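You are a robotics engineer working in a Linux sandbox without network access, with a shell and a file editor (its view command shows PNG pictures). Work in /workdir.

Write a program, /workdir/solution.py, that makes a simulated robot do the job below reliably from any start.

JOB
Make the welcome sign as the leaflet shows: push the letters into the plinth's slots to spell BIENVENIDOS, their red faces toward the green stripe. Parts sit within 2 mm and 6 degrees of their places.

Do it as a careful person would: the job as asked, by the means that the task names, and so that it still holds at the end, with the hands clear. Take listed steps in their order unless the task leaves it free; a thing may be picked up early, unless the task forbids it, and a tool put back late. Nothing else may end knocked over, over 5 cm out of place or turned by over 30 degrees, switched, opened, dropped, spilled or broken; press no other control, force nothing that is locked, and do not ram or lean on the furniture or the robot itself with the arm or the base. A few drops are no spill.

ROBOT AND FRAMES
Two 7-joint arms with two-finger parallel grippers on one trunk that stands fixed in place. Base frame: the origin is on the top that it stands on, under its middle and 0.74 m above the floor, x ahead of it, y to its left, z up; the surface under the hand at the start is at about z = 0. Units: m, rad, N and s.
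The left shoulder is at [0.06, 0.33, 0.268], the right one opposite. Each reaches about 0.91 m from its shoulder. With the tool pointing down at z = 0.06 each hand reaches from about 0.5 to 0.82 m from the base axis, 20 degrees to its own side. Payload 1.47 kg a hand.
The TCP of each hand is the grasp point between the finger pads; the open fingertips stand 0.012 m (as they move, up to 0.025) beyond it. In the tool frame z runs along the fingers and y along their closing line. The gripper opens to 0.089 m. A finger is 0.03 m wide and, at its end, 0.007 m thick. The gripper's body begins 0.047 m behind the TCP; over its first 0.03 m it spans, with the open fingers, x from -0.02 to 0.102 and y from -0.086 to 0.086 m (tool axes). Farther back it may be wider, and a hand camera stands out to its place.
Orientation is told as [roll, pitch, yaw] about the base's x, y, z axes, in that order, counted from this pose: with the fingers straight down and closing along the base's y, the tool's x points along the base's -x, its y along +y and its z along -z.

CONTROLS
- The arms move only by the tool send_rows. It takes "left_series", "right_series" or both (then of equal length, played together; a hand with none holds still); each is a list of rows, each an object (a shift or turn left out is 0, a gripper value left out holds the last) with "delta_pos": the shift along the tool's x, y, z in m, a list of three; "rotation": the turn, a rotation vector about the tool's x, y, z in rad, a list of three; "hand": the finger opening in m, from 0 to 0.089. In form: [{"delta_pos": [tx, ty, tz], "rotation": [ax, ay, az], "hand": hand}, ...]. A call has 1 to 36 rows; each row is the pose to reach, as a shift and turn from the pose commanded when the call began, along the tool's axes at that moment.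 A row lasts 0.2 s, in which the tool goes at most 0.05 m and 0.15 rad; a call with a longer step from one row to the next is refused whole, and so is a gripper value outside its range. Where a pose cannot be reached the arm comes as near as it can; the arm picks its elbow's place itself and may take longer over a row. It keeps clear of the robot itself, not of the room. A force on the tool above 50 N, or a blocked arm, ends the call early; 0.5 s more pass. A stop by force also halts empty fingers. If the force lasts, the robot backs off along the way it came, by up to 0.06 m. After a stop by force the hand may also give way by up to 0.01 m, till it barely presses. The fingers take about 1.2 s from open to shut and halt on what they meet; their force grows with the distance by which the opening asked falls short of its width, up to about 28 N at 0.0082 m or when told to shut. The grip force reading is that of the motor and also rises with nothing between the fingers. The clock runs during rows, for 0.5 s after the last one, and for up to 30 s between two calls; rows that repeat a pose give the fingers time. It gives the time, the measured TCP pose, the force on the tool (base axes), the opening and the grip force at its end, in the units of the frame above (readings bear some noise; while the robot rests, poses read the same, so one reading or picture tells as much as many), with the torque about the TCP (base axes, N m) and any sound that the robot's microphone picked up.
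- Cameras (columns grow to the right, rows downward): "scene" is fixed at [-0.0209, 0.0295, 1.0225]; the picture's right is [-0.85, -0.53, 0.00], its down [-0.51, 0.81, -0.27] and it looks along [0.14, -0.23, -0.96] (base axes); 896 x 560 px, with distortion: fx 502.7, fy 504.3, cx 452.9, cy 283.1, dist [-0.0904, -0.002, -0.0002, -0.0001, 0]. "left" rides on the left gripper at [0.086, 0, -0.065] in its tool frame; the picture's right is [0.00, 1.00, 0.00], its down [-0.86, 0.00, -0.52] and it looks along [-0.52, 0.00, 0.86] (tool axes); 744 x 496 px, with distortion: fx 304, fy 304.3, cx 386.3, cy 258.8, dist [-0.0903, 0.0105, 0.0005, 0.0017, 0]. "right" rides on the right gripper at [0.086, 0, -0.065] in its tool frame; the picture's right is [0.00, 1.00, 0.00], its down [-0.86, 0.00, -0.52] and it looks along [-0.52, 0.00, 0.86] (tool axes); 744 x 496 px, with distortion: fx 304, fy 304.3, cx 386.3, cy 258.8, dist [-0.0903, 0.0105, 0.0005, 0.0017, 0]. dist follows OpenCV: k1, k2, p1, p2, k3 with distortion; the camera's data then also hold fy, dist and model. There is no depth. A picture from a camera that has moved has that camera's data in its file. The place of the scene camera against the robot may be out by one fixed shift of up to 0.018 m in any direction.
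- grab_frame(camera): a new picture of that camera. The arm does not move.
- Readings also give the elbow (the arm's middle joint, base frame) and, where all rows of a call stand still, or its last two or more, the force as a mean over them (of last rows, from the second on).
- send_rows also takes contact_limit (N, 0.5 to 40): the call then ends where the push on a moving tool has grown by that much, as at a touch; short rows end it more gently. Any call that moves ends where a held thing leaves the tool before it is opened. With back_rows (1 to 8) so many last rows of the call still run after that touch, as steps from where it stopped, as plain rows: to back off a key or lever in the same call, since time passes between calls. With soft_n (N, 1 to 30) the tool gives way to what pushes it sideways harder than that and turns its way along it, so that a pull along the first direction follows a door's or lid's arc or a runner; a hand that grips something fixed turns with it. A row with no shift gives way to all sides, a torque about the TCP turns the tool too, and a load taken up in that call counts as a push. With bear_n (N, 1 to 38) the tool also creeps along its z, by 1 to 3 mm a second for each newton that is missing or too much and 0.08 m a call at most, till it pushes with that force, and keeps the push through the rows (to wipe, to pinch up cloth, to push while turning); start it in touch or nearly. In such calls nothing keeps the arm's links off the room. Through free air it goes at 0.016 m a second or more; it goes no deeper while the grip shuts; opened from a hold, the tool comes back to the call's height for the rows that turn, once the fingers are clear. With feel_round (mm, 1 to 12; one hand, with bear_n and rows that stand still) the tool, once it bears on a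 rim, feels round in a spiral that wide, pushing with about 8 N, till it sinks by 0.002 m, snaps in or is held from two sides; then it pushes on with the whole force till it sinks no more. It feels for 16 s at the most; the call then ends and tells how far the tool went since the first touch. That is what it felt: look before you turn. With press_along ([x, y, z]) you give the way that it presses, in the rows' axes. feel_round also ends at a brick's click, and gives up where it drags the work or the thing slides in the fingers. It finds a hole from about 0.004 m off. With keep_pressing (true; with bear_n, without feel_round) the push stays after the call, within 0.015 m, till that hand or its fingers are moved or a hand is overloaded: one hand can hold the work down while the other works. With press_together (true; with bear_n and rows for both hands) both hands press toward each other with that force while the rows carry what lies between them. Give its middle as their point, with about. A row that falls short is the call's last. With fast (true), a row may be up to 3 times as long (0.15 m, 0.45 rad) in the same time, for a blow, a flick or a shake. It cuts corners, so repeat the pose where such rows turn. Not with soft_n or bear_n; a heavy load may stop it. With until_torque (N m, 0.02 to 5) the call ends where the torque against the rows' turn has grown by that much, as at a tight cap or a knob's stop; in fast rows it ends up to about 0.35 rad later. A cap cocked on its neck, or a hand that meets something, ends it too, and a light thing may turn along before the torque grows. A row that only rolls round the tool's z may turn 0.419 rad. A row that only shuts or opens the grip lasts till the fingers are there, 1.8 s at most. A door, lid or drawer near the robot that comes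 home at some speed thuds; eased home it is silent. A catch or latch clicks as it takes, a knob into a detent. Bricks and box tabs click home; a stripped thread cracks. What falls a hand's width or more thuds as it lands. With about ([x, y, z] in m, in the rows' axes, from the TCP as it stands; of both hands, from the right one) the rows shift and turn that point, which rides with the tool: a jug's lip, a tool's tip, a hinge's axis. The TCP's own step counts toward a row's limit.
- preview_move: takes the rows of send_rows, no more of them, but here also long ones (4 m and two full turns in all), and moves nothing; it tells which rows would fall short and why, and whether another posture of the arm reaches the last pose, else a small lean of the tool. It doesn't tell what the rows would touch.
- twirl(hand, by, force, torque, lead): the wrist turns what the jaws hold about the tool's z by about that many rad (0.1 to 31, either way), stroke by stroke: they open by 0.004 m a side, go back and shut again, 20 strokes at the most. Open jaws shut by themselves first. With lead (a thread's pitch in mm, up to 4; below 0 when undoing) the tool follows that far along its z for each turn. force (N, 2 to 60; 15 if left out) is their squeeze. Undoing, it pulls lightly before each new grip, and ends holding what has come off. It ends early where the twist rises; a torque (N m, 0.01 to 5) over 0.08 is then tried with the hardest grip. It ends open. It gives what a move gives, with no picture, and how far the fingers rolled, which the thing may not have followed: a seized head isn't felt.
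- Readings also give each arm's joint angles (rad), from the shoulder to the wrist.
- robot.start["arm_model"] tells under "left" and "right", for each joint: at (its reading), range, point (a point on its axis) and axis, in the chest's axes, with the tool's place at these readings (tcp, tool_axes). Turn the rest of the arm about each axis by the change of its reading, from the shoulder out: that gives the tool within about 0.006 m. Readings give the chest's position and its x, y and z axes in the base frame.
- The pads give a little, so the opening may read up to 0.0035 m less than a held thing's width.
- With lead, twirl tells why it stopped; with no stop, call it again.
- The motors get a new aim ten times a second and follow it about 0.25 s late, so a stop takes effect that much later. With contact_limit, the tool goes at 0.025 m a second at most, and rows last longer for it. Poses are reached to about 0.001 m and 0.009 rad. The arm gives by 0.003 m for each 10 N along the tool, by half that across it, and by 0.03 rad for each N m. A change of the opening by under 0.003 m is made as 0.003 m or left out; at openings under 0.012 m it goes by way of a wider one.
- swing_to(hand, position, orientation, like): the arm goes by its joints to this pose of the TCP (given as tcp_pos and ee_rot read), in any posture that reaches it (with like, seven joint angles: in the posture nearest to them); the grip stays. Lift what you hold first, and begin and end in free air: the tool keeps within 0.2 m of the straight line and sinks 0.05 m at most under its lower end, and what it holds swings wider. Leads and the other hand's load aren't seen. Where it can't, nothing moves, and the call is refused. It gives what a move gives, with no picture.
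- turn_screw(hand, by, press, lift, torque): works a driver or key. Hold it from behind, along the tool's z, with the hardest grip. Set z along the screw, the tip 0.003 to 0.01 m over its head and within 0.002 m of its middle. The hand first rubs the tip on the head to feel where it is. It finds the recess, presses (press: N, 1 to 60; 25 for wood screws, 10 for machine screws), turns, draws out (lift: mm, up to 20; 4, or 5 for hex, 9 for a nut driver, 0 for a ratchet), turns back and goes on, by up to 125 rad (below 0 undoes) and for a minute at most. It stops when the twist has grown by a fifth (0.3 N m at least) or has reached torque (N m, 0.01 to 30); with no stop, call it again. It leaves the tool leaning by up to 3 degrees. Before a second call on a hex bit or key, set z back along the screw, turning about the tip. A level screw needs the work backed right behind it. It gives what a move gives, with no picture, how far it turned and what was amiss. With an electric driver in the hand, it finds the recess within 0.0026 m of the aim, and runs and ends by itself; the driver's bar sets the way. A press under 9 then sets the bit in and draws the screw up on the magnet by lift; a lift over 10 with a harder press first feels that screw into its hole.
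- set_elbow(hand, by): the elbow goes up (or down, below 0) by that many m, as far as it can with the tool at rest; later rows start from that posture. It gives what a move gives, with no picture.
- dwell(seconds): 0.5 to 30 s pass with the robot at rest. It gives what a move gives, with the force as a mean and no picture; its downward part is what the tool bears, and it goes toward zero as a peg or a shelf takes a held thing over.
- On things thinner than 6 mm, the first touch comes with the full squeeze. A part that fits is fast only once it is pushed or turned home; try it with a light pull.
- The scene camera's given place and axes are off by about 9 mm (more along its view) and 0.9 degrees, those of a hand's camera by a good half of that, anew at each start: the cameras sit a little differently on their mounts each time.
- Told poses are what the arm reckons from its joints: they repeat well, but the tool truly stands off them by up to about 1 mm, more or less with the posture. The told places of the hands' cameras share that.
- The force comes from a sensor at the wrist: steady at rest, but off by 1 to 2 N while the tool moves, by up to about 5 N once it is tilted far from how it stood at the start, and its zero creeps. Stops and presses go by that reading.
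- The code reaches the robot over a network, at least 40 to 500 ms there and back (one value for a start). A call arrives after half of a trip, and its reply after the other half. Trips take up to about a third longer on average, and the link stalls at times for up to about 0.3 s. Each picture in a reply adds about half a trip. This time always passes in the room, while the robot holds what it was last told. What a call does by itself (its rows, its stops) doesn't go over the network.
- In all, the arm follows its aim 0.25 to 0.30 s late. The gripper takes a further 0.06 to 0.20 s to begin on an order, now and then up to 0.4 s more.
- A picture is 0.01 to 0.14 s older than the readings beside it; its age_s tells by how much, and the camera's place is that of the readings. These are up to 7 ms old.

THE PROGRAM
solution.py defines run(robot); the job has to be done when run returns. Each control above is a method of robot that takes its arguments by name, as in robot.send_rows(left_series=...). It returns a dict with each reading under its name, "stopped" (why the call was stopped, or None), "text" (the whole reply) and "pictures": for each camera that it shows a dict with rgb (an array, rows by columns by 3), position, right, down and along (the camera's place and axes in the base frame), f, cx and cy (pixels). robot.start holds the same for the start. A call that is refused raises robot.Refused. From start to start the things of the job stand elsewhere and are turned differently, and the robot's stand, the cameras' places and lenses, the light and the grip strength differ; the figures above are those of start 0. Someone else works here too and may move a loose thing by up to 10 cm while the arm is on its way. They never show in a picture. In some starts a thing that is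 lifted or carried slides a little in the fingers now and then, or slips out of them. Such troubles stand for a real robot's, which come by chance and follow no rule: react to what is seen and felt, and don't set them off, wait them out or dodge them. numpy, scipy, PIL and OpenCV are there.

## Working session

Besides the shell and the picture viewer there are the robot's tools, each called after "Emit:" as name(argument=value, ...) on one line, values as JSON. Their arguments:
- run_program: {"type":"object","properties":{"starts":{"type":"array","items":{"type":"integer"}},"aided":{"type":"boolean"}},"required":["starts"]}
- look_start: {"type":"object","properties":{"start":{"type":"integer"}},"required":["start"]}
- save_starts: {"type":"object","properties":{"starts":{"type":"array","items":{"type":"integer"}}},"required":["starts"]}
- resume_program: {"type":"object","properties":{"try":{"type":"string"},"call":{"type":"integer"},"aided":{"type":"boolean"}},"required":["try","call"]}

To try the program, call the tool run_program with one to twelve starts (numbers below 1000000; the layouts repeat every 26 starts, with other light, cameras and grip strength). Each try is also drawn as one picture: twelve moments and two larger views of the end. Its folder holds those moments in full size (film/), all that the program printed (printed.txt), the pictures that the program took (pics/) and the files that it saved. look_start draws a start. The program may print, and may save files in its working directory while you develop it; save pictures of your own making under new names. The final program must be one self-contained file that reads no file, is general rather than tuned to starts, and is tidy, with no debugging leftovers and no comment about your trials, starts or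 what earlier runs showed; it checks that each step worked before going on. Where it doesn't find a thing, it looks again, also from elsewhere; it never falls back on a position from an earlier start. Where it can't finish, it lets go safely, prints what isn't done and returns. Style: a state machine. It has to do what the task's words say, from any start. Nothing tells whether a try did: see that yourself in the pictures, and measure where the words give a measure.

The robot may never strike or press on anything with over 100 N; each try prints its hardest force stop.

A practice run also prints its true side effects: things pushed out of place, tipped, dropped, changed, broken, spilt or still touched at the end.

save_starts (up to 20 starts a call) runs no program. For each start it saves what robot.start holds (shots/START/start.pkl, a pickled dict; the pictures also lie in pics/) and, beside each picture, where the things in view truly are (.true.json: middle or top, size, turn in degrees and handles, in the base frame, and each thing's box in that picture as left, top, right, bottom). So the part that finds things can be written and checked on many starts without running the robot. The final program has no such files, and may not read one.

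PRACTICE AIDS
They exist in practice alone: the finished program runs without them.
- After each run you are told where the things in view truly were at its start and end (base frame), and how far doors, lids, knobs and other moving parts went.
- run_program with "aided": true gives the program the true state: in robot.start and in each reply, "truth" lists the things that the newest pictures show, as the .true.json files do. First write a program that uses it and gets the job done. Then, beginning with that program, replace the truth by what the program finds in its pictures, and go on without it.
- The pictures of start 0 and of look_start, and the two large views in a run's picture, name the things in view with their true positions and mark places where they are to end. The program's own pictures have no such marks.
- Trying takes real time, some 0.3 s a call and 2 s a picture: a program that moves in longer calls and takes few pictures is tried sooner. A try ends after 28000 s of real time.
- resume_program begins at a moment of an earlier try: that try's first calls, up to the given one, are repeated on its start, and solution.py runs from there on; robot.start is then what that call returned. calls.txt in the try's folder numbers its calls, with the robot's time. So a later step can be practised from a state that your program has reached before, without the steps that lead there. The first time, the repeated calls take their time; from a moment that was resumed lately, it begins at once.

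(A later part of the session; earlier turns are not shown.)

```bash
cd /workdir/dev; cat src/h_job.py
```

```text
# ---------------------------------------------------------------------------------------------
# The job
# ---------------------------------------------------------------------------------------------

ASIDE = 0.022                   # the plinth's top is plain this far from the slots
HOME_WITHIN = 0.0012
MOST_SETBACKS = 25

# Where the hands look for the plinth and the racks: the hand and the middle of its view along the bench.
LOOKOUTS = (("left", 0.15), ("right", -0.5), ("right", -0.2), ("left", -0.1), ("left", 0.3), ("right", -0.65))
SEARCH_SPOTS = lattice((0.12, 0.32), np.arange(-0.6, 0.4, 0.22), [0]).reshape(-1, 3)


class State(Enum):
    WITHDRAW = auto()
    FIND_PLINTH = auto()
    CALIBRATE = auto()
    TAKE_STOCK = auto()
    CHOOSE = auto()
    PICK = auto()
    CARRY = auto()
    ALIGN = auto()
    INSERT = auto()
    RELEASE = auto()
    RECOVER = auto()
    FIND_LEAFLET = auto()
    SEARCH = auto()
    GATHER = auto()
    HAND_OVER = auto()
    LAY_DOWN = auto()
    CHECK_SIGN = auto()
    GIVE_UP = auto()
    FINISH = auto()
    DONE = auto()


def lookout_views(y):
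    return [view((x, y, 0), 0, np.radians(25), distance) for x in (0.17, 0.22, 0.27) for distance in (0.33, 0.29)]


class SignMaker:
    """The state machine.  Each state is a method of the same name that returns the next state."""

    def __init__(self, robot):
        self.cell = Cell(robot)
        self.space = self.cell.space
        self.arm = self.cell.arms["left"]       # the arm at work
        self.plinth = None
        self.calibrated = set()
        self.racks = []
        self.stock = []                         # the letters that stand in the racks
        self.filled = 0                         # how many letters are home
        self.letter = None                      # the letter that is being fetched or held
        self.hold = None                        # its pose in the tool's frame while it is held
        self.loose = False                      # whether it has come to lie somewhere on the bench
        self.posture = None                     # the posture in which it is to be picked
        self.setbacks = 0

    def run(self):
        state = State.WITHDRAW
        while state is not State.DONE:
            try:
                NOTE("==", state.name)
                state = getattr(self, state.name.lower())()
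            except Setback as setback:
                print(f"{state.name}: {setback}")
                self.setbacks += 1
                if state in (State.GIVE_UP, State.FINISH):
                    state = State.DONE
                else:
                    state = State.RECOVER if self.setbacks <= MOST_SETBACKS else State.GIVE_UP

    # ----- Helpers -----

    def engage(self, hand):
        """Gives the bench to one arm."""
        self.arm = self.cell.arms[hand]
        self.arm.other.park()
        return self.arm

    def slot(self):
        """The pose of the next letter when it is home."""
        return seat(self.plinth, SLOT_X[self.filled])

    def beside_slot(self, height):
        """The pose of the next letter this high over its slot, and off it on the side away from the robot."""
        return self.slot() @ pose((0, ASIDE * np.sign(self.plinth[0, 1]), height))

    def putting_postures(self, hand, hold):
        aside, home = self.beside_slot(TAB_LENGTH) @ inverse(hold), self.slot() @ inverse(hold)
        return self.space.working_postures(hand, (hovering(aside), aside, home, hovering(home)), PARKED)

    def holds_letter(self):
        return self.arm.gap > THICKNESS - 0.004

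    def boxes(self, leaflet=True):
        """What is known to stand on the bench."""
        placed = [Letter(GLYPHS[name], seat(self.plinth, x)) for name, x in zip(WORD[:self.filled], SLOT_X)]
        return (fixture_boxes(self.plinth, self.racks) + [letter_box(*letter) for letter in self.stock + placed]
                + [easel_box(self.space.easel)] * leaflet)

    def let_go(self):
        """Notes that the letter is no longer held and has to be looked for under the hand."""
        self.letter = self.letter._replace(place=self.arm.tool @ self.hold)
        self.hold, self.loose = None, True

    def part_hands(self):
        """Takes the idle hand away from a hand-over."""
        idle = self.arm.other
        if apart(idle.tool, self.arm.tool)[0] < STAND_OFF:
            idle.grip(max(idle.gap + 0.016, OPENING))
            idle.go(backed(idle.aim, STAND_OFF))
            idle.grip(OPENING)
        idle.park()

    def note_plinth(self, plinth):
        self.plinth = plinth
        corners = apply(plinth, [(*corner, 0) for corner in rectangle(0, 0, PLINTH_LENGTH, PLINTH_WIDTH)])
        self.space.far_side = max(self.space.far_side, corners[:, 0].max())

    # ----- Survey -----

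    def withdraw(self):
        """Half shuts the hands, and brings one that is over the leaflet up and back toward its shoulder."""
        for arm in self.cell.arms.values():
            arm.grip(OPENING)
            too_far = arm.tool[0, 3] - 0.3
            if too_far > 0:
                arm.go(raised(arm.aim, max(0.36 - arm.aim[2, 3], 0)))
                homeward = (link_frames(arm.hand, arm.joints)[0, 0, :3, 3] - arm.aim[:3, 3]) * (1, 1, 0)
                arm.go(shifted(arm.aim, homeward * too_far / -homeward[0] - 0.03 * UP))
        return State.FIND_PLINTH

    def find_plinth(self):
        """Looks along the bench for the plinth; with a letter in a hand, by that hand's camera alone."""
        for hand, y in LOOKOUTS:
            arm = self.engage(hand) if self.hold is None else self.arm
            picture = arm.look_from(lookout_views(y))
            found = picture and guess_plinth([picture], self.filled)
            if found is not None:
                self.note_plinth(found)
                return State.CALIBRATE if self.hold is None else State.CARRY
        raise Setback("the plinth is not to be seen")

    def calibrate(self):
        """Finds how each hand's camera truly sits, by looking at the plinth from several sides."""
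        for hand in ("right", "left"):
            if hand in self.calibrated:
                continue
            arm, pictures = self.engage(hand), []
            nearer = np.sign(self.plinth[1, 0]) * (0.09 if hand == "left" else 0.02)
            spots = apply(self.plinth, [(nearer + x, 0, 0) for x in np.linspace(-0.06, 0.06, 4)])
            for heading in np.radians((0, 90, 180, -90)):
                spots = spots[::-1]
                picture = len(pictures) < 3 and arm.look_from(view(spot, heading) for spot in spots)
                if picture:
                    pictures.append(picture)
            result = len(pictures) > 1 and calibrate(pictures, arm.gap, self.filled)
            if not result:
                raise Setback(f"the {hand} camera's pictures of the plinth do not agree")
            arm.mount, self.plinth = result
            NOTE("mount", arm.mount[:3, 3], turn_of(arm.mount), self.plinth[:2, 3])
            self.calibrated.add(hand)
        return State.TAKE_STOCK

    def take_stock(self):
        """Finds the racks and reads their letters: from the robot's side, and if some are missing from the far side."""
        wanted = WORD[self.filled:]
        for far_side in (False, True):
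            self.racks, readings = [], []
            for hand, y in LOOKOUTS:
                picture = self.engage(hand).look_from(lookout_views(y))
                for rack in guess_racks(picture) if picture else ():
                    if all(apart(rack, known)[0] > 0.1 for known in self.racks):
                        readings += self.read_rack(rack, picture, far_side)
                self.stock = spell(readings, wanted)
                if len(self.stock) == len(wanted):
                    return State.CHOOSE
        raise Setback("letters are missing")

    def read_rack(self, rack, first_picture, far_side):
        if rack[0, 1] < 0:
            rack = rack @ HALF_TURN
        heading = np.arctan2(rack[1, 1], rack[0, 1])
        middle = rack[:3, 3] + LETTER_HEIGHT / 2 * UP
        pictures = [first_picture]
        for turn, slant, back in ((0, 35, 0), (0, 45, 0.03)) + ((np.pi, 35, 0),) * far_side:
            pictures.append(self.arm.look_from(
                view(middle - back * rack[:3, 1], heading + turn + aside, np.radians(slant - less), distance)
                for less in (0, 7, 14) for aside in (0, -0.3, 0.3) for distance in (0.23, 0.26)))
        pictures = [picture for picture in pictures if picture]
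        rack = fit_rack(pictures, rack, 0.01) if len(pictures) > 1 else None
        if rack is None:
            return []
        self.racks.append(rack)
        readings = [read_slot(pictures, seat(rack, x, y)) for x, y in RACK_SLOTS]
        NOTE("rack", rack[:2, 3], *["%s %.2f %.2f" % (list(GLYPHS)[r.likeness.argmax()], r.likeness.max(), np.diff(np.sort(r.likeness))[-1]) for r in readings])
        return readings

    # ----- One letter -----

    def choose(self):
        """Settles on the next letter, the arm and the posture that suit both its rack and its slot."""
        if self.filled == len(WORD):
            return State.CHECK_SIGN
        options = []
        for letter in self.stock:
            if letter.glyph.name != WORD[self.filled]:
                continue
            hold = usual_hold(letter.glyph)
            grasp = letter.place @ inverse(hold)
            for arm in self.cell.arms.values():
                picks, pick_room = self.space.working_postures(arm.hand, (hovering(grasp), grasp), PARKED)
                puts, put_room = self.putting_postures(arm.hand, hold)
                if len(picks) and len(puts):
                    onward = (np.minimum(put_room, AMPLE) - detour(picks[:, None], puts)).max(axis=1)
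                    merit = np.minimum(pick_room, AMPLE) + onward - detour(picks, arm.joints) / 2
                    options.append((merit.max(), letter, arm.hand, picks[merit.argmax()]))
        if not options:
            raise Setback(f"no arm can bring a {WORD[self.filled]} to its slot")
        _, self.letter, hand, self.posture = max(options, key=lambda option: option[0])
        NOTE("choose", self.letter.glyph.name, hand, [(o[2], round(float(o[0]), 3)) for o in options])
        self.engage(hand)
        return State.PICK

    def pick(self):
        arm, (glyph, place) = self.arm, self.letter
        arm.travel(self.posture)
        rack = min(self.racks, key=lambda known: apart(known, place)[0])
        seen = fit_rack([arm.look()], rack, 0.0015)
        if seen is not None:
            place = seen @ inverse(rack) @ place
        hold = usual_hold(glyph)
        grasp = place @ inverse(hold)
        arm.go(raised(grasp, 0.04))
        arm.go(grasp, 0.01, contact_limit=8)
        arm.grip(0.0)
        if not self.holds_letter():
            raise Setback(f"the {glyph.name} is not in the fingers")
        self.stock = [letter for letter in self.stock if letter is not self.letter]
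        self.hold = slipped(hold, slide_between(hold, inverse(arm.tool) @ place))
        arm.go(raised(grasp, 0.02), 0.005)
        arm.go(hovering(grasp))
        return State.CARRY

    def carry(self):
        arm = self.arm
        joints = arm.best_of(*self.putting_postures(arm.hand, self.hold))
        if joints is None:
            raise Setback(f"the {arm.hand} arm does not reach the slot")
        arm.travel(joints)
        return State.ALIGN

    def align(self):
        """Looks and feels, beside the slot, where the plinth is and how the letter sits in the fingers."""
        arm, glyph = self.arm, self.letter.glyph

        def beside(hold, height):
            return self.beside_slot(height) @ inverse(hold)

        spreads = []
        for height in (0.09, 0.03):
            arm.go(beside(self.hold, height), contact_limit=8)
            picture = arm.look()
            seen = fit_plinth(picture, self.plinth, self.filled)
            if seen is None:
                arm.rise(HOVER_HEIGHT)
                return State.FIND_PLINTH
            self.plinth = seen
            spreads.append(outline_spread(picture, self.hold, glyph))
        spread, eye = np.min(spreads, axis=0), arm.mount[:3, 3]
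        NOTE("spread", np.round(np.array(spreads) * 125, 1).tolist())
        guess = estimate_hold(self.hold, glyph, eye, spread)
        arm.go(beside(guess, TAB_LENGTH + 0.005), contact_limit=8)
        if arm.reach(beside(guess, TAB_LENGTH - 0.008), 0.001, contact_limit=3):
            raise Setback("the tab did not touch the plinth")
        self.hold = estimate_hold(self.hold, glyph, eye, spread, arm.tool)
        NOTE("hold", slide_between(usual_hold(glyph), guess) * (1000, 1000, 57), slide_between(usual_hold(glyph), self.hold) * (1000, 1000, 57))
        arm.go(beside(self.hold, TAB_LENGTH + 0.008))
        return State.INSERT

    def insert(self):
        """Lowers the tab into the slot, feeling for it if need be, and pushes the letter home."""
        arm = self.arm
        home = self.slot() @ inverse(self.hold)

        def shortfall():
            return (arm.tool @ self.hold)[2, 3] - self.slot()[2, 3]

        arm.go(raised(home, TAB_LENGTH + 0.008))
        arm.reach(raised(home, -0.002), 0.002, contact_limit=5)
        NOTE("short", round(shortfall() * 1000, 1), apply(inverse(self.slot()) @ arm.tool @ self.hold, (0, 0, -0.012))[:2] * 1000)
        arm.bear(10, soft_n=2)
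        if shortfall() > TAB_LENGTH - 0.004:
            arm.bear(10, feel_round=5)
            arm.bear(10, soft_n=2)
        if HOME_WITHIN < shortfall() < TAB_LENGTH - 0.004:
            arm.bear(15, soft_n=2)
        NOTE("seated", round(shortfall() * 1000, 1), apply(inverse(self.slot()) @ arm.tool @ self.hold, (0, 0, -0.006))[:2] * 1000)
        if shortfall() > HOME_WITHIN or not self.holds_letter():
            raise Setback(f"the {self.letter.glyph.name} does not go home")
        return State.RELEASE

    def release(self):
        arm = self.arm
        arm.grip(OPENING)
        self.hold = None
        self.filled += 1
        arm.rise(HOVER_HEIGHT)
        return State.CHOOSE

    # ----- After a setback -----

    def recover(self):
        """Brings the hands clear and goes on from what the working one holds."""
        arm = self.arm
        if self.hold is not None and not self.holds_letter():
            self.let_go()
        if self.hold is None:
            arm.grip(min(max(arm.gap + 0.006, OPENING), WIDEST))
        self.part_hands()
        arm.rise(HOVER_HEIGHT)
        if self.hold is not None:
            return State.CARRY if is_usual(self.hold, self.letter.glyph) else State.LAY_DOWN
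        arm.grip(OPENING)
        return State.FIND_LEAFLET if self.loose else State.FIND_PLINTH

    def find_leaflet(self):
        """Finds where the leaflet truly stands, so that the hands may search and work beside it."""
        if self.space.leaflet is None:
            ahead = np.array([self.space.far_side + 0.17, self.plinth[1, 3], 0.15])
            evidences = []
            for heading in np.radians((30, 0, -30))[::1 if self.arm.tool[1, 3] < ahead[1] else -1]:
                picture = self.arm.look_from(view(ahead, heading + aside, np.radians(slant), distance) for slant, aside, distance
                                             in product((50, 40, 30), (0, -0.15, 0.15), (0.3, 0.34, 0.26)))
                if picture:
                    evidences.append(Evidence(picture, self.boxes(leaflet=False), OPENING))
            if len(evidences) > 1:
                self.space.leaflet = find_leaflet(evidences, pose((ahead[0] - 0.08, ahead[1], 0), -np.pi / 2 * UP))
        return State.SEARCH

    def look_around(self, spot, count, slant, distance):
        """The evidence of so many pictures of a spot, each from another side."""
        evidences = []
        for hand in (self.arm.hand, self.arm.other.hand):
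            arm = self.engage(hand)
            heading = np.arctan2(-arm.tool[1, 0], -arm.tool[0, 0])
            for turn in np.arange(count) * 2 * np.pi / count:
                picture = arm.look_from(
                    view(spot, heading + turn + aside, slant + lean, distance + more) for more, lean, aside
                    in product((0, 0.05), (0, -0.2, 0.2), (0, -0.4, 0.4, -0.8, 0.8)))
                if picture:
                    evidences.append(Evidence(picture, self.boxes(), OPENING))
            if len(evidences) > 1:
                break
        return evidences

    def search(self):
        """Looks for the loose letter where it was last known to be, then all over the bench."""
        glyph, last = self.letter.glyph, apply(self.letter.place, LETTER_MIDDLE) * (1, 1, 0)
        for spot in [last] + sorted(SEARCH_SPOTS, key=lambda other: np.linalg.norm(other - last)):
            evidences = self.look_around(spot, 2, CLEAR_SIGHT, 0.29)
            for likely in likely_spots(evidences, spot, 0.25):
                found = locate(evidences, glyph, likely, self.space.rng)
                NOTE("rough", likely, apply(found.place, LETTER_MIDDLE), found[1:])
                if found.votes < 40 or found.denied > 0.3:
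                    continue
                middle = apply(found.place, LETTER_MIDDLE)
                closer = self.look_around(middle, 3, np.radians(30), 0.22)
                found = locate(closer + evidences, glyph, middle, self.space.rng)
                NOTE("close", len(closer), apply(found.place, LETTER_MIDDLE), found[1:], np.round(found.place[2, :3], 2))
                if found.votes > 100 and found.denied < 0.2:
                    self.letter = Letter(glyph, levelled(found.place))
                    return State.GATHER
        print(f"The {glyph.name} is nowhere to be seen.")
        return State.GIVE_UP

    def plan_gathering(self):
        """The best grasp of the loose letter, with the arm, its posture and the state that follows."""
        glyph, place = self.letter
        puts = {hand: len(self.putting_postures(hand, usual_hold(glyph))[0]) > 0 for hand in HANDS}
        options = []
        for grasp in clear_grasps(glyph, place, self.boxes()):
            usual, passable = is_usual(grasp.hold, glyph), can_hand_over(grasp.hold, glyph)
            for arm in self.cell.arms.values():
                if usual and puts[arm.hand]:
                    bonus, onward = 0.02, State.CARRY
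                elif passable and puts[arm.other.hand]:
                    bonus, onward = 0.01, State.HAND_OVER
                else:
                    bonus, onward = 0, State.LAY_DOWN
                options.append((grasp.worth + bonus + 0.001 * (arm is self.arm), grasp, arm, onward))
        for _, grasp, arm, onward in sorted(options, key=lambda option: -option[0]):
            tool = place @ inverse(grasp.hold)
            near = shifted(tool, -0.03 * grasp.way)
            starts, clearances = self.space.working_postures(arm.hand, (hovering(near), near, tool), PARKED, WHOLE_HAND)
            joints = arm.best_of(starts, clearances - 0.003)
            if joints is not None:
                return grasp, arm, joints, onward
        raise Setback(f"no hand can get at the {glyph.name}")

    def gather(self):
        """Picks the loose letter up, however it lies."""
        grasp, arm, joints, onward = self.plan_gathering()
        glyph, place = self.letter
        tool = place @ inverse(grasp.hold)
        near = shifted(tool, -0.03 * grasp.way)
        NOTE("gather", arm.hand, onward.name, grasp[1:], apply(inverse(grasp.hold), 0.024 * UP) * 1000, grasp.hold[2, :3])
        self.engage(arm.hand).travel(joints)
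        arm.grip(grasp.opening)
        arm.go(near, contact_limit=8)
        arm.reach(tool, 0.004, contact_limit=4)
        if apart(arm.tool, tool)[0] > 0.004:
            raise Setback(f"the fingers do not get round the {glyph.name}")
        arm.grip(0.0)
        if abs(arm.gap - grasp.width) > 0.0045:
            raise Setback(f"the {glyph.name} is not in the fingers")
        self.hold = slipped(grasp.hold, slide_between(grasp.hold, inverse(arm.tool) @ place))
        self.loose = False
        arm.go(near, 0.006)
        arm.go(hovering(near))
        return onward

    def taking_postures(self, place, giver):
        """The idle arm's postures from which it can go in and take a letter from the giver's posture."""
        hand, tool = self.arm.other.hand, place @ inverse(usual_hold(self.letter.glyph))
        starts, clearances = self.space.working_postures(hand, (backed(tool, STAND_OFF), tool), None)
        return starts, np.minimum(clearances, self.space.clearance(hand, starts, giver)) if len(starts) else clearances

    def plan_meeting(self):
        """The posture in which the working arm holds the letter out to the other one; or None."""
        for place in meeting_places(self.arm.hand, self.hold):
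            tool = place @ inverse(self.hold)
            starts, clearances = self.space.working_postures(self.arm.hand, (tool, backed(tool, STAND_OFF)), PARKED, 0)
            joints = self.arm.best_of(starts, clearances - 0.01)
            if joints is not None and (self.taking_postures(place, joints)[1] > 0.012).any():
                return joints
        return None

    def hand_over(self):
        """Holds the letter out by its foot, so that the other hand can take it the usual way."""
        giver, taker, glyph = self.arm, self.arm.other, self.letter.glyph
        joints = self.plan_meeting()
        if joints is None:
            raise Setback("the hands cannot meet")
        giver.travel(joints)
        evidence = Evidence(giver.look(), self.boxes(), giver.gap)
        found = settle([evidence], glyph, np.tile(giver.tool @ self.hold, (12, 1, 1)), HELD_STAGES, self.space.rng)
        NOTE("held", found[1:], (inverse(giver.tool @ self.hold) @ found.place)[:3, 3] * 1000, np.degrees(turn_of(inverse(giver.tool @ self.hold) @ found.place)), apply(found.place, LETTER_MIDDLE))
        if found.denied > 0.15 or not can_hand_over(inverse(giver.tool) @ found.place, glyph):
            raise Setback(f"the {glyph.name} sits badly in the fingers")
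        self.hold, hold = inverse(giver.tool) @ found.place, usual_hold(glyph)
        joints = taker.best_of(*self.taking_postures(found.place, giver.joints))
        if joints is None:
            raise Setback("the hands cannot meet")
        tool = found.place @ inverse(hold)
        taker.travel(joints)
        taker.go(backed(tool, 0.05))
        taker.go(tool, 0.008, contact_limit=5)
        taker.grip(0.0)
        if abs(taker.gap - THICKNESS) > 0.003:
            raise Setback(f"the {taker.hand} hand did not get the {glyph.name}")
        self.arm, self.hold = taker, slipped(hold, slide_between(hold, inverse(taker.tool) @ found.place))
        self.part_hands()
        return State.CARRY

    def set_down(self):
        """Lays the held letter on a free part of the bench."""
        arm = self.arm
        for tool in laying_tools(self.letter.glyph, self.hold, arm.gap, self.boxes()):
            starts, clearances = self.space.working_postures(arm.hand, (hovering(tool), tool), PARKED, WHOLE_HAND)
            joints = arm.best_of(starts, clearances - 0.008)
            if joints is not None:
                break
        else:
            raise Setback("there is no free place on the bench")
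        arm.travel(joints)
        arm.go(raised(tool, 0.035))
        arm.reach(raised(tool, -0.008), 0.003, contact_limit=3)
        arm.go(raised(arm.aim, 0.001))
        arm.grip(min(arm.gap + 0.016, WIDEST))
        self.let_go()
        arm.go(backed(arm.aim, 0.05), 0.01)
        arm.rise(HOVER_HEIGHT)
        arm.grip(OPENING)

    def lay_down(self):
        """Puts down a letter that is held the wrong way, to pick it up afresh."""
        self.set_down()
        return State.FIND_LEAFLET

    # ----- The end -----

    def check_sign(self):
        heading = np.arctan2(self.plinth[1, 1], self.plinth[0, 1])
        for x in (-0.12, 0, 0.12):
            self.engage("right").look_from(view(apply(self.plinth, (x, 0, 0.03)), heading + turn, np.radians(slant), 0.23) for slant in (45, 38, 30) for turn in (0, np.pi))
        return State.FINISH

    def give_up(self):
        print("Not done:", WORD[self.filled:])
        return State.FINISH

    def finish(self):
        return State.DONE


def run(robot):
    SignMaker(robot).run()
```

```bash
cd /workdir/dev; cat src/a_head.py src/b_kin.py src/c_plan.py src/g_arm.py
```

```text
"""Builds the BIENVENIDOS sign: takes the letters from their racks and pushes them into the plinth.

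Units are m, rad and N.  A pose is a 4 x 4 matrix in the robot's base frame.
"""
from collections import namedtuple
from enum import Enum, auto
from itertools import product

import cv2
import numpy as np
from scipy.optimize import least_squares, linear_sum_assignment
from scipy.sparse.csgraph import dijkstra
from scipy.spatial.transform import Rotation

HANDS = ("left", "right")
UP = np.array([0.0, 0.0, 1.0])


# ---------------------------------------------------------------------------------------------
# Poses
# ---------------------------------------------------------------------------------------------

TOOL_DOWN = np.diag([-1.0, 1.0, -1.0])


def pose(shift=(0, 0, 0), turn=(0, 0, 0)):
    """The pose with this shift and this rotation vector."""
    result = np.eye(4)
    result[:3, :3] = cv2.Rodrigues(np.array(turn, float))[0]
    result[:3, 3] = shift
    return result


def tool_pose(position, angles):
    """The pose of a tool that is told as a position and roll, pitch and yaw."""
    result = pose(position)
    result[:3, :3] = Rotation.from_euler("xyz", angles).as_matrix() @ TOOL_DOWN
    return result


def shifted(frame, shift):
    return pose(shift) @ frame


def raised(frame, height):
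    return shifted(frame, height * UP)


def inverse(frame):
    return np.linalg.inv(frame)


def apply(frame, points):
    return np.asarray(points, float) @ frame[:3, :3].T + frame[:3, 3]


def turn_of(frame):
    return Rotation.from_matrix(frame[:3, :3]).as_rotvec()


def apart(first, second):
    """The distance and the angle between two poses."""
    step = inverse(first) @ second
    return np.linalg.norm(step[:3, 3]), np.linalg.norm(turn_of(step))


def unit(vectors):
    return vectors / (np.linalg.norm(vectors, axis=-1, keepdims=True) + 1e-12)


def dot(first, second):
    return np.einsum("...i,...i->...", first, second)


def lattice(*axes):
    """All combinations of the values along each axis, as an array of points."""
    return np.stack(np.meshgrid(*axes, indexing="ij"), axis=-1)


def wrap(angle):
    return (angle + np.pi) % (2 * np.pi) - np.pi


# ---------------------------------------------------------------------------------------------
# The arms' kinematics and shape.  The left arm is the mirror image of the right one.
# ---------------------------------------------------------------------------------------------

SHOULDER = np.array([0.06, -0.33, 0.268])
MIRROR = np.diag([1.0, -1.0, 1.0, 1.0])
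UPPER_ARM = (0.0525, 0.293)
FOREARM = (0.0775, 0.3425)
WRIST = (0.076, 0.097)
FLANGE_TO_TCP = 0.15
JOINT_LOW = np.array([-3.054, -2.024, -3.054, 0.45, -3.054, -1.658, -3.054])
JOINT_HIGH = np.array([3.054, 2.059, 3.054, 3.159, 3.054, 3.106, 3.054])
LINKS = [pose(shift, (quarters * np.pi / 2, 0, 0)) for shift, quarters in (
    ((0, 0, SHOULDER[2]), 0), ((0, 0, 0), -1), ((0, -UPPER_ARM[1], 0), 1), ((UPPER_ARM[0], 0, 0), 1),
    ((FOREARM[0], -FOREARM[1], 0), 1), ((0, 0, 0), 1), ((*WRIST, 0), -1))]
TOOL = 8

# Capsules: the link's number, two points in the link's frame, the radius.
CAPSULES = np.array([
    (0, 0, 0, 0, 0, 0, 0.16, 0.046),
    (1, 0, 0, -0.11, 0, 0, 0, 0.046),
    (1, 0, -0.012, 0, 0, 0.04, 0, 0.048),
    (2, 0, 0, 0.07, 0, -0.125, 0.07, 0.048),
    (2, 0, -0.125, 0.07, 0, -0.125, 0, 0.048),
    (2, 0, -0.125, 0, 0, -0.19, 0, 0.044),
    (3, 0, 0, -0.1, 0.0525, 0, 0, 0.044),
    (3, 0.0525, 0.015, 0, 0.0525, -0.04, 0, 0.044),
    (4, 0, 0, 0.06, 0.0775, -0.085, 0.06, 0.04),
    (4, 0.0775, -0.085, 0.06, 0.0775, -0.085, 0, 0.042),
    (4, 0.0775, -0.085, 0, 0.0775, -0.16, 0, 0.04),
    (5, 0, 0, -0.17, 0, 0.055, -0.09, 0.033),
    (5, 0, 0.055, -0.09, 0, 0.055, 0, 0.033),
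    (6, 0, 0, 0, 0.076, -0.01, 0, 0.04),
    (6, 0.076, -0.01, 0, 0.076, 0.07, 0, 0.04),
    (TOOL, 0, 0, -0.15, 0, 0, -0.08, 0.04),
    (TOOL, 0, -0.015, -0.08, 0, 0.015, -0.08, 0.038),
    (TOOL, 0.086, 0, -0.072, 0.04, 0, -0.125, 0.022),
    (TOOL, 0, 0, -0.03, 0, 0, 0.035, 0.035)])
CAPSULE_LINK = CAPSULES[:, 0].astype(int)
CAPSULE_RADIUS = CAPSULES[:, 7]
MOVING = slice(3, None)
FINGERS, WHOLE_HAND = 1, 4       # how many of the last capsules they are
OWN_PAIRS = np.array([(i, j) for i, a in enumerate(CAPSULE_LINK) for j, b in enumerate(CAPSULE_LINK)
                      if a <= 3 and b >= 5 and b - a >= 3]).T
# The mast between the arms: foot, plate, pole and head.
MAST = np.array([
    (0, 0, 0, 0, 0, 0.06, 0.05),
    (0.05, 0, 0.1, -0.07, 0, 0.1, 0.03),
    (0, 0, 0.1, -0.12, 0, 0.7, 0.022),
    (-0.1, 0, 0.78, -0.11, 0, 0.78, 0.09)])


def link_frames(hand, joints):
    """The poses of base, links and tool, for each row of joint angles."""
    angles = np.array(joints, float).reshape(-1, 7)
    angles[:, 3] = np.pi - angles[:, 3]
    spins = np.tile(np.eye(4), (len(angles), 7, 1, 1))
    spins[..., 0, 0] = spins[..., 1, 1] = np.cos(angles)
    spins[..., 1, 0] = np.sin(angles)
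    spins[..., 0, 1] = -spins[..., 1, 0]
    frames = np.empty((len(angles), TOOL + 1, 4, 4))
    frames[:, 0] = pose(SHOULDER * (1, 1, 0))
    for joint, link in enumerate(LINKS):
        frames[:, joint + 1] = frames[:, joint] @ link @ spins[:, joint]
    frames[:, TOOL] = frames[:, TOOL - 1] @ pose(FLANGE_TO_TCP * UP)
    if hand == "left":
        frames = MIRROR @ frames
        frames[:, TOOL] = frames[:, TOOL] @ MIRROR
    return frames


def tool_at(hand, joints):
    return link_frames(hand, joints)[0, TOOL]


def postures(hand, tool, count=90):
    """Joint angles that put the tool at this pose, sampled over the last joint."""
    if hand == "left":
        tool = MIRROR @ tool @ MIRROR
    q7 = np.linspace(JOINT_LOW[6], JOINT_HIGH[6], count)
    x6 = np.outer(np.cos(q7), tool[:3, 0]) - np.outer(np.sin(q7), tool[:3, 1])
    z6 = np.cross(x6, tool[:3, 2])
    wrist = tool[:3, 3] - (FLANGE_TO_TCP + WRIST[1]) * tool[:3, 2] - WRIST[0] * x6 - SHOULDER
    reach, outward = np.linalg.norm(wrist, axis=1), unit(wrist)
    upper, fore = np.hypot(*UPPER_ARM), np.hypot(*FOREARM)
    with np.errstate(invalid="ignore", divide="ignore"):
        bend = np.arccos((upper ** 2 + fore ** 2 - reach ** 2) / (2 * upper * fore))
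        bend = (bend - np.arctan2(*UPPER_ARM) - np.arctan2(*FOREARM))[:, None]
        sin, cos = np.sin(bend), np.cos(bend)
        ahead = (UPPER_ARM[0] + FOREARM[0] * cos + FOREARM[1] * sin) / reach[:, None]
        above = (UPPER_ARM[1] + FOREARM[0] * sin - FOREARM[1] * cos) / reach[:, None]
        slant = dot(z6, outward)[:, None]
        across = z6 - slant * outward
        swivel = np.arccos((cos * above - sin * ahead) * slant
                           / ((sin * above + cos * ahead) * np.sqrt(1 - slant ** 2)))
    found = []
    for side in (1, -1):
        spoke = np.cos(swivel) * unit(across) + side * np.sin(swivel) * np.cross(outward, unit(across))
        x3, z3 = ahead * outward + above * spoke, above * outward - ahead * spoke
        y3 = np.cross(z3, x3)
        x4, z5 = cos * x3 + sin * z3, sin * x3 - cos * z3
        x5 = np.cross(z5, z6)
        q1, q2 = np.arctan2(z3[:, 1], z3[:, 0]), np.arccos(np.clip(z3[:, 2], -1, 1))
        q3 = np.arctan2(y3[:, 2], -x3[:, 2])
        rest = (np.pi - bend[:, 0], np.arctan2(-dot(x5, y3), dot(x5, x4)),
                np.arctan2(dot(x6, z5), dot(x6, x5)), q7)
        found.append(np.column_stack((q1, q2, q3, *rest)))
        found.append(np.column_stack((wrap(q1 + np.pi), -q2, wrap(q3 + np.pi), *rest)))
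    found = np.concatenate(found)
    return found[((found > JOINT_LOW) & (found < JOINT_HIGH)).all(axis=1)]


def follow(hand, joints, tool, steps=6):
    """The joint angles that each given posture comes to when its tool goes straight to a pose (or each to its own)."""
    joints = np.array(joints, float).reshape(-1, 7)
    senses = np.array([1, 1, 1, -1, 1, 1, 1])[:, None] * (-1 if hand == "left" else 1)
    for share in [1 / left for left in range(steps, 0, -1)] + [1, 1]:
        frames = link_frames(hand, joints)
        axes, tips = frames[:, 1:TOOL, :3, 2] * senses, frames[:, TOOL, :3, 3]
        rates = np.concatenate((np.cross(axes, tips[:, None] - frames[:, 1:TOOL, :3, 3]), axes), axis=2)
        turns = Rotation.from_matrix(tool[..., :3, :3] @ frames[:, TOOL, :3, :3].transpose(0, 2, 1))
        error = np.concatenate((tool[..., :3, 3] - tips, turns.as_rotvec()), axis=1)
        weights = np.linalg.solve(rates.transpose(0, 2, 1) @ rates + 1e-5 * np.eye(6), error[..., None])
        joints = joints + share * (rates @ weights)[..., 0]
    return joints


def capsule_ends(frames):
    links = frames[:, CAPSULE_LINK]
    return [np.einsum("ncij,cj->nci", links[..., :3, :3], CAPSULES[:, i:i + 3]) + links[..., :3, 3]
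            for i in (1, 4)]


def segment_distance(a, b, c, d):
    """The distance between the segments from a to b and from c to d."""
    u, v, w = b - a, d - c, a - c
    uu, uv, vv, uw, vw = dot(u, u), dot(u, v), dot(v, v), dot(u, w), dot(v, w)
    s = np.clip((uv * vw - vv * uw) / (uu * vv - uv * uv + 1e-12), 0, 1)
    t = np.clip((uv * s + vw) / vv, 0, 1)
    s = np.clip((uv * t - uw) / uu, 0, 1)
    return np.linalg.norm(w + s[..., None] * u - t[..., None] * v, axis=-1)


# ---------------------------------------------------------------------------------------------
# Planning
# ---------------------------------------------------------------------------------------------

ROBOT_MARGIN = 0.02             # what the arm's controller keeps between parts of the robot
AMPLE = 0.022                   # more clearance than this is no better
WORK_HEIGHT = 0.1               # letters on the plinth stand no higher
HOVER_HEIGHT = 0.19             # of the TCP: a held letter passes over the standing ones
LEAFLET_WIDTH, LEAFLET_LENGTH, LEAFLET_SLOPE = 0.42, 0.31, np.radians(60)
REACH_AHEAD = 0.55              # the arms stay within the bench's depth ...
REACH_ASIDE = 0.73              # ... and this far to either side


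# The leaflet's easel: the pose of the middle of its foot, with x along it and y away from the robot.
Easel = namedtuple("Easel", "foot half_width")


class Space:
    """What the arms have to keep clear of.

    The work lies below WORK_HEIGHT.  Until the leaflet has been found, room is left for it all along
    the far side of the work, and outside of the left shoulder for whatever else stands on the bench.
    """

    def __init__(self):
        self.far_side = 0.26
        self.leaflet = None
        self.rng = np.random.default_rng(0)

    @property
    def easel(self):
        return self.leaflet or Easel(pose((self.far_side + 0.015, 0, 0), -np.pi / 2 * UP), 2.0)

    def room_clearance(self, points):
        x, y, z = np.moveaxis(points, -1, 0)
        foot, half_width = self.easel
        along, behind, _ = np.moveaxis(apply(inverse(foot), points), -1, 0)
        sin, cos = np.sin(LEAFLET_SLOPE), np.cos(LEAFLET_SLOPE)
        easel = np.maximum.reduce((z * cos - behind * sin, z - LEAFLET_LENGTH * sin, abs(along) - half_width))
        neighbours = np.maximum(0.42 - y, z - 0.2)
        return np.minimum.reduce((z - WORK_HEIGHT, easel, neighbours, REACH_AHEAD - x, REACH_ASIDE - abs(y)))

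    def clearance(self, hand, joints, other=None, lowered=0):
        """The least clearance of each posture.

        other is the other arm's posture, or None to count its column alone.  lowered tells how many
        of the hand's capsules may be down among the parts.
        """
        joints = np.reshape(joints, (-1, 7))
        a, b = capsule_ends(link_frames(hand, joints))
        i, j = OWN_PAIRS
        own = segment_distance(a[:, i], b[:, i], a[:, j], b[:, j]) - CAPSULE_RADIUS[i] - CAPSULE_RADIUS[j]
        c, d = capsule_ends(link_frames(other_hand(hand), np.zeros(7) if other is None else other))
        fixed = np.column_stack((c[0], d[0], CAPSULE_RADIUS))
        if other is None:
            fixed = np.vstack((fixed[:2], fixed[1] + (0, 0, 0.1, 0, 0, 0, 0.014)))
        fixed = np.vstack((fixed, MAST))
        a, b, radius = a[:, MOVING], b[:, MOVING], CAPSULE_RADIUS[MOVING]
        robot = segment_distance(a[:, :, None], b[:, :, None], fixed[:, :3], fixed[:, 3:6]) - fixed[:, 6]
        robot = np.minimum(own.min(axis=1), (robot.min(axis=2) - radius).min(axis=1)) - ROBOT_MARGIN
        room = np.minimum(self.room_clearance(a), self.room_clearance(b)) - radius
        if lowered:
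            room = room[:, :-lowered] + 0.01
        joint_ends = 0.12 * np.minimum(joints - JOINT_LOW, JOINT_HIGH - joints).min(axis=1)
        return np.minimum.reduce((robot, room.min(axis=1), joint_ends))

    def working_postures(self, hand, way, other, lowered=FINGERS):
        """The postures from which the tool can go straight from pose to pose of a way, and their clearances."""
        firsts = lasts = postures(hand, way[0])
        clearances = self.clearance(hand, firsts, other, lowered) if len(firsts) else np.zeros(0)
        for tool in way[1:]:
            firsts, lasts, clearances = (column[clearances > 0] for column in (firsts, lasts, clearances))
            if not len(firsts):
                break
            reached = follow(hand, lasts, tool)
            missed = np.linalg.norm(link_frames(hand, reached)[:, TOOL, :3, 3] - tool[:3, 3], axis=1)
            for joints in ((lasts + reached) / 2, reached):
                clearances = np.minimum(clearances, self.clearance(hand, joints, other, lowered))
            clearances[(missed > 0.001) | (abs(reached - lasts).max(axis=1) > 0.9)] = 0
            lasts = reached
        return firsts[clearances > 0], clearances[clearances > 0]

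    def swings(self, hand, starts, ends, other, samples):
        """The least clearance and the cost of each straight way in joint space from starts to ends.

        A way is cheap if the joints turn little and the tool stays low, upright and over the bench.
        """
        starts, ends = np.broadcast_arrays(np.reshape(starts, (-1, 7)), np.reshape(ends, (-1, 7)))
        shares = np.linspace(0, 1, samples + 2)
        joints = starts[:, None] + shares[:, None] * (ends - starts)[:, None]
        tools = link_frames(hand, joints)[:, TOOL].reshape(len(starts), -1, 4, 4)
        tips = tools[..., :3, 3]
        first, last = tips[:, :1], tips[:, -1:]
        stray = segment_distance(tips, tips + 1e-6, first, last + 1e-6).max(axis=1)
        sink = np.minimum(first, last)[:, 0, 2] - tips[..., 2].min(axis=1)
        clearances = np.minimum(0.18 - stray, 0.06 - sink * 1.5)
        usable = clearances > 0
        if usable.any():
            inner = self.clearance(hand, joints[usable, 1:-1], other).reshape(-1, samples)
            clearances[usable] = np.minimum(clearances[usable], inner.min(axis=1))
        x, y, z = np.moveaxis(tips, -1, 0)
        astray = sum(np.maximum(beyond, 0) for beyond in (z - 0.2, 0.13 - x, x - self.far_side, abs(y) - 0.55))
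        spans = abs(ends - starts)
        effort = 0.5 + spans.max(axis=1) + 0.1 * spans.sum(axis=1)
        return clearances, effort * (1 + (12 * astray + 2 * (1 + tools[..., 2, 2])).mean(axis=1))

    def route(self, hand, start, goal, other):
        """The postures to swing through from start to goal, the goal included; or None."""
        wanted = min(0.016, *(self.clearance(hand, (start, goal), other) - 0.004))
        (clearance,), (cost,) = self.swings(hand, start, goal, other, 30)
        if clearance > wanted and cost < 3 + abs(goal - start).max():
            return [goal]
        for count in (70, 140, 280):
            nodes = np.vstack((start, goal, self.via_postures(hand, start, goal, other, count)))
            i, j = np.triu_indices(len(nodes), 1)
            tried = (abs(nodes[i] - nodes[j]).max(axis=1) < 2.4) | (i < 2)
            i, j = i[tried], j[tried]
            graph = np.zeros((len(nodes), len(nodes)))
            for part in np.array_split(np.arange(len(i)), len(i) // 500 + 1):
                clearances, costs = self.swings(hand, nodes[i[part]], nodes[j[part]], other, 3)
                graph[i[part], j[part]] = costs * (clearances > wanted)
            while True:
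                onward = dijkstra(graph, directed=False, indices=1, return_predecessors=True)[1]
                if onward[0] < 0:
                    break
                way = [0]
                while way[-1] != 1:
                    way.append(onward[way[-1]])
                way = np.array(way)
                blocked = self.swings(hand, nodes[way[:-1]], nodes[way[1:]], other, 24)[0] <= wanted
                if not blocked.any():
                    return list(nodes[way[1:]])
                graph[way[:-1][blocked], way[1:][blocked]] = graph[way[1:][blocked], way[:-1][blocked]] = 0
        return None

    def via_postures(self, hand, start, goal, other, count):
        """Clear postures from about the way between two others, most of them low and upright."""
        rng, draws = self.rng, count * 40
        shares = np.clip(rng.uniform(-0.2, 1.2, (draws, 1)) + rng.normal(0, 0.2, (draws, 7)), 0, 1)
        spread = rng.uniform(0.1, 0.2 + count / 250, (draws, 1))
        vias = start + shares * (goal - start) + rng.normal(0, spread, shares.shape)
        low = vias[:count * 10]
        tools = link_frames(hand, low)[:, TOOL]
        righting = np.cross(tools[:, :3, 2], -UP) * rng.uniform(0.7, 1.1, (len(low), 1))
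        tools[:, :3, :3] = Rotation.from_rotvec(righting).as_matrix() @ tools[:, :3, :3]
        tools[:, 0, 3] = np.clip(tools[:, 0, 3], 0.15, self.far_side + 0.02)
        tools[:, 2, 3] = rng.uniform(0.195, 0.26, len(low))
        groups = []
        for group, share in ((follow(hand, low, tools, 3), 0.6), (vias[count * 10:], 0.4)):
            group = np.clip(group, JOINT_LOW + 0.2, JOINT_HIGH - 0.2)
            group = group[link_frames(hand, group)[:, TOOL, 2, 2] < 0][:count * 8]
            groups.append(group[self.clearance(hand, group, other) > 0.02][:int(count * share)])
        return np.vstack(groups)


def hovering(tool):
    return raised(tool, HOVER_HEIGHT - tool[2, 3])


def backed(tool, distance):
    return tool @ pose(-distance * UP)


def detour(first, second):
    """How much clearance it is worth to be spared the way between two postures."""
    spans = abs(first - second)
    wrist_flips = first[..., 5] * second[..., 5] < 0
    return 0.002 * spans.max(axis=-1) + 0.0006 * spans.sum(axis=-1) + 0.006 * wrist_flips


def other_hand(hand):
    return HANDS[1 - HANDS.index(hand)]


# ---------------------------------------------------------------------------------------------
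# Moving the arms
# ---------------------------------------------------------------------------------------------

ROW_SHIFT, ROW_TURN, MOST_ROWS = 0.03, 0.12, 36
PARKED = np.array([-2.3, -0.1, 0, 2.0, 0, 1.25, 0.8])       # swung back, out of the other arm's way
CAMERA_ON_TOOL = np.array([0.086, 0, -0.065])
CLEAR_SIGHT = np.radians(15)    # the hand's camera sees past the fingers at this angle to them


class Setback(Exception):
    """A step did not work."""


def view(target, heading, slant=CLEAR_SIGHT, distance=0.25):
    """The tool's pose from which its camera sees the target, looking along heading at slant from straight down."""
    tool = tool_pose((0, 0, 0), (0, CLEAR_SIGHT - slant, heading))
    sight = np.array([np.sin(slant) * np.cos(heading), np.sin(slant) * np.sin(heading), -np.cos(slant)])
    return shifted(tool, target - distance * sight - apply(tool, CAMERA_ON_TOOL))


class Cell:
    """The robot with its newest readings, its two arms and the space they share."""

    def __init__(self, robot):
        self.robot = robot
        self.readings = dict(robot.start)
        self.space = Space()
        self.arms = {hand: Arm(self, hand) for hand in HANDS}

    def call(self, control, **arguments):
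        try:
            reply = getattr(self.robot, control)(**arguments)
        except self.robot.Refused as refusal:
            raise Setback(f"{control} was refused: {refusal}") from None
        self.readings.update(reply)
        return reply


class Arm:
    def __init__(self, cell, hand):
        self.cell = cell
        self.hand = hand
        self.mount = None           # the camera's pose in the tool's frame
        self.aim = self.tool

    def reading(self, name):
        return np.array(self.cell.readings[f"{self.hand}_{name}"], float)

    @property
    def tool(self):
        return tool_pose(self.reading("tcp_pos"), self.reading("ee_rot"))

    @property
    def joints(self):
        return self.reading("joint angles")

    @property
    def gap(self):
        return float(self.reading("finger_gap"))

    @property
    def other(self):
        return self.cell.arms[other_hand(self.hand)]

    def look(self):
        """A picture, taken when the arm has come to rest."""
        self.cell.call("dwell", seconds=0.5)
        data = self.cell.call("grab_frame", camera=self.hand)["pictures"][self.hand]
        if self.mount is None:
            self.mount = inverse(self.tool) @ told_camera(data)
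        return Picture(data, self.tool, self.mount)

    def send(self, rows, **options):
        return self.cell.call("send_rows", **{f"{self.hand}_series": rows}, **options)

    def reach(self, target, step=ROW_SHIFT, **options):
        """Moves the tool straight toward a pose.  Returns whether it got there."""
        move = inverse(self.aim) @ target
        shift, turn = move[:3, 3], turn_of(move)
        count = int(np.clip(np.ceil(max(np.linalg.norm(shift) / step, np.linalg.norm(turn) / ROW_TURN)), 1, MOST_ROWS))
        reply = self.send([{"delta_pos": (shift * k / count).tolist(), "rotation": (turn * k / count).tolist()}
                           for k in range(1, count + 1)], **options)
        distance, angle = apart(self.tool, target)
        arrived = not reply["stopped"] and distance < 0.004 and angle < 0.04
        self.aim = target if arrived else self.tool
        return arrived

    def go(self, target, step=ROW_SHIFT, **options):
        """Moves the tool straight to a pose."""
        if not self.reach(target, step, **options):
            raise Setback(f"the {self.hand} hand was stopped short")

    def rise(self, height):
        """Lifts the tool to about this height.  After a push the controller's aim is not known exactly."""
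        self.reach(raised(self.aim, max(height - self.aim[2, 3], 0)))
        self.aim = self.tool
        if self.aim[2, 3] < height - 0.02:
            raise Setback(f"the {self.hand} hand does not come up")

    def bear(self, force, **options):
        self.send([{}] * 6, bear_n=force, **options)
        self.aim = self.tool

    def grip(self, opening):
        self.send([{"hand": opening}])

    def swing(self, joints, splits=2):
        """Swings to a posture; in halves, and at last by rows, where the controller finds no way."""
        target = tool_at(self.hand, joints)
        angles = Rotation.from_matrix(target[:3, :3] @ TOOL_DOWN).as_euler("xyz")
        try:
            reply = self.cell.call("swing_to", hand=self.hand, position=target[:3, 3].tolist(),
                                   orientation=angles.tolist(), like=joints.tolist())
        except Setback:
            if splits:
                self.swing((self.joints + joints) / 2, splits - 1)
                self.swing(joints, splits - 1)
            else:
                self.go(target)
            return
        if reply["stopped"] or apart(self.tool, target)[0] > 0.005:
            self.aim = self.tool
            raise Setback(f"the {self.hand} arm was stopped on its way")
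        self.aim = target

    def travel(self, joints):
        """Swings to a posture by a clear way."""
        if abs(joints - self.joints).max() < 0.01:
            return
        route = self.cell.space.route(self.hand, self.joints, joints, self.other.joints)
        if route is None:
            raise Setback(f"the {self.hand} arm has no clear way")
        for via in route:
            self.swing(via)

    def park(self):
        if abs(self.joints - PARKED).max() > 0.3:
            self.travel(PARKED)

    def best_of(self, candidates, clearances):
        """The best of some postures: far from everything and near to the present one.  None if none is clear."""
        merit = np.minimum(clearances, AMPLE) - detour(candidates, self.joints)
        return candidates[np.argmax(merit - (clearances <= 0))] if (clearances > 0).any() else None

    def posture_for(self, tool, other):
        candidates = postures(self.hand, tool)
        candidates = candidates[abs(candidates[:, 2]) < 1.7]
        return self.best_of(candidates, self.cell.space.clearance(self.hand, candidates, other) - 0.004)

    def look_from(self, views):
        """A picture from the first of these poses that the arm can take; None if it can take none."""
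        for tool in views:
            joints = self.posture_for(tool, self.other.joints)
            if joints is not None:
                self.travel(joints)
                return self.look()
        return None
```

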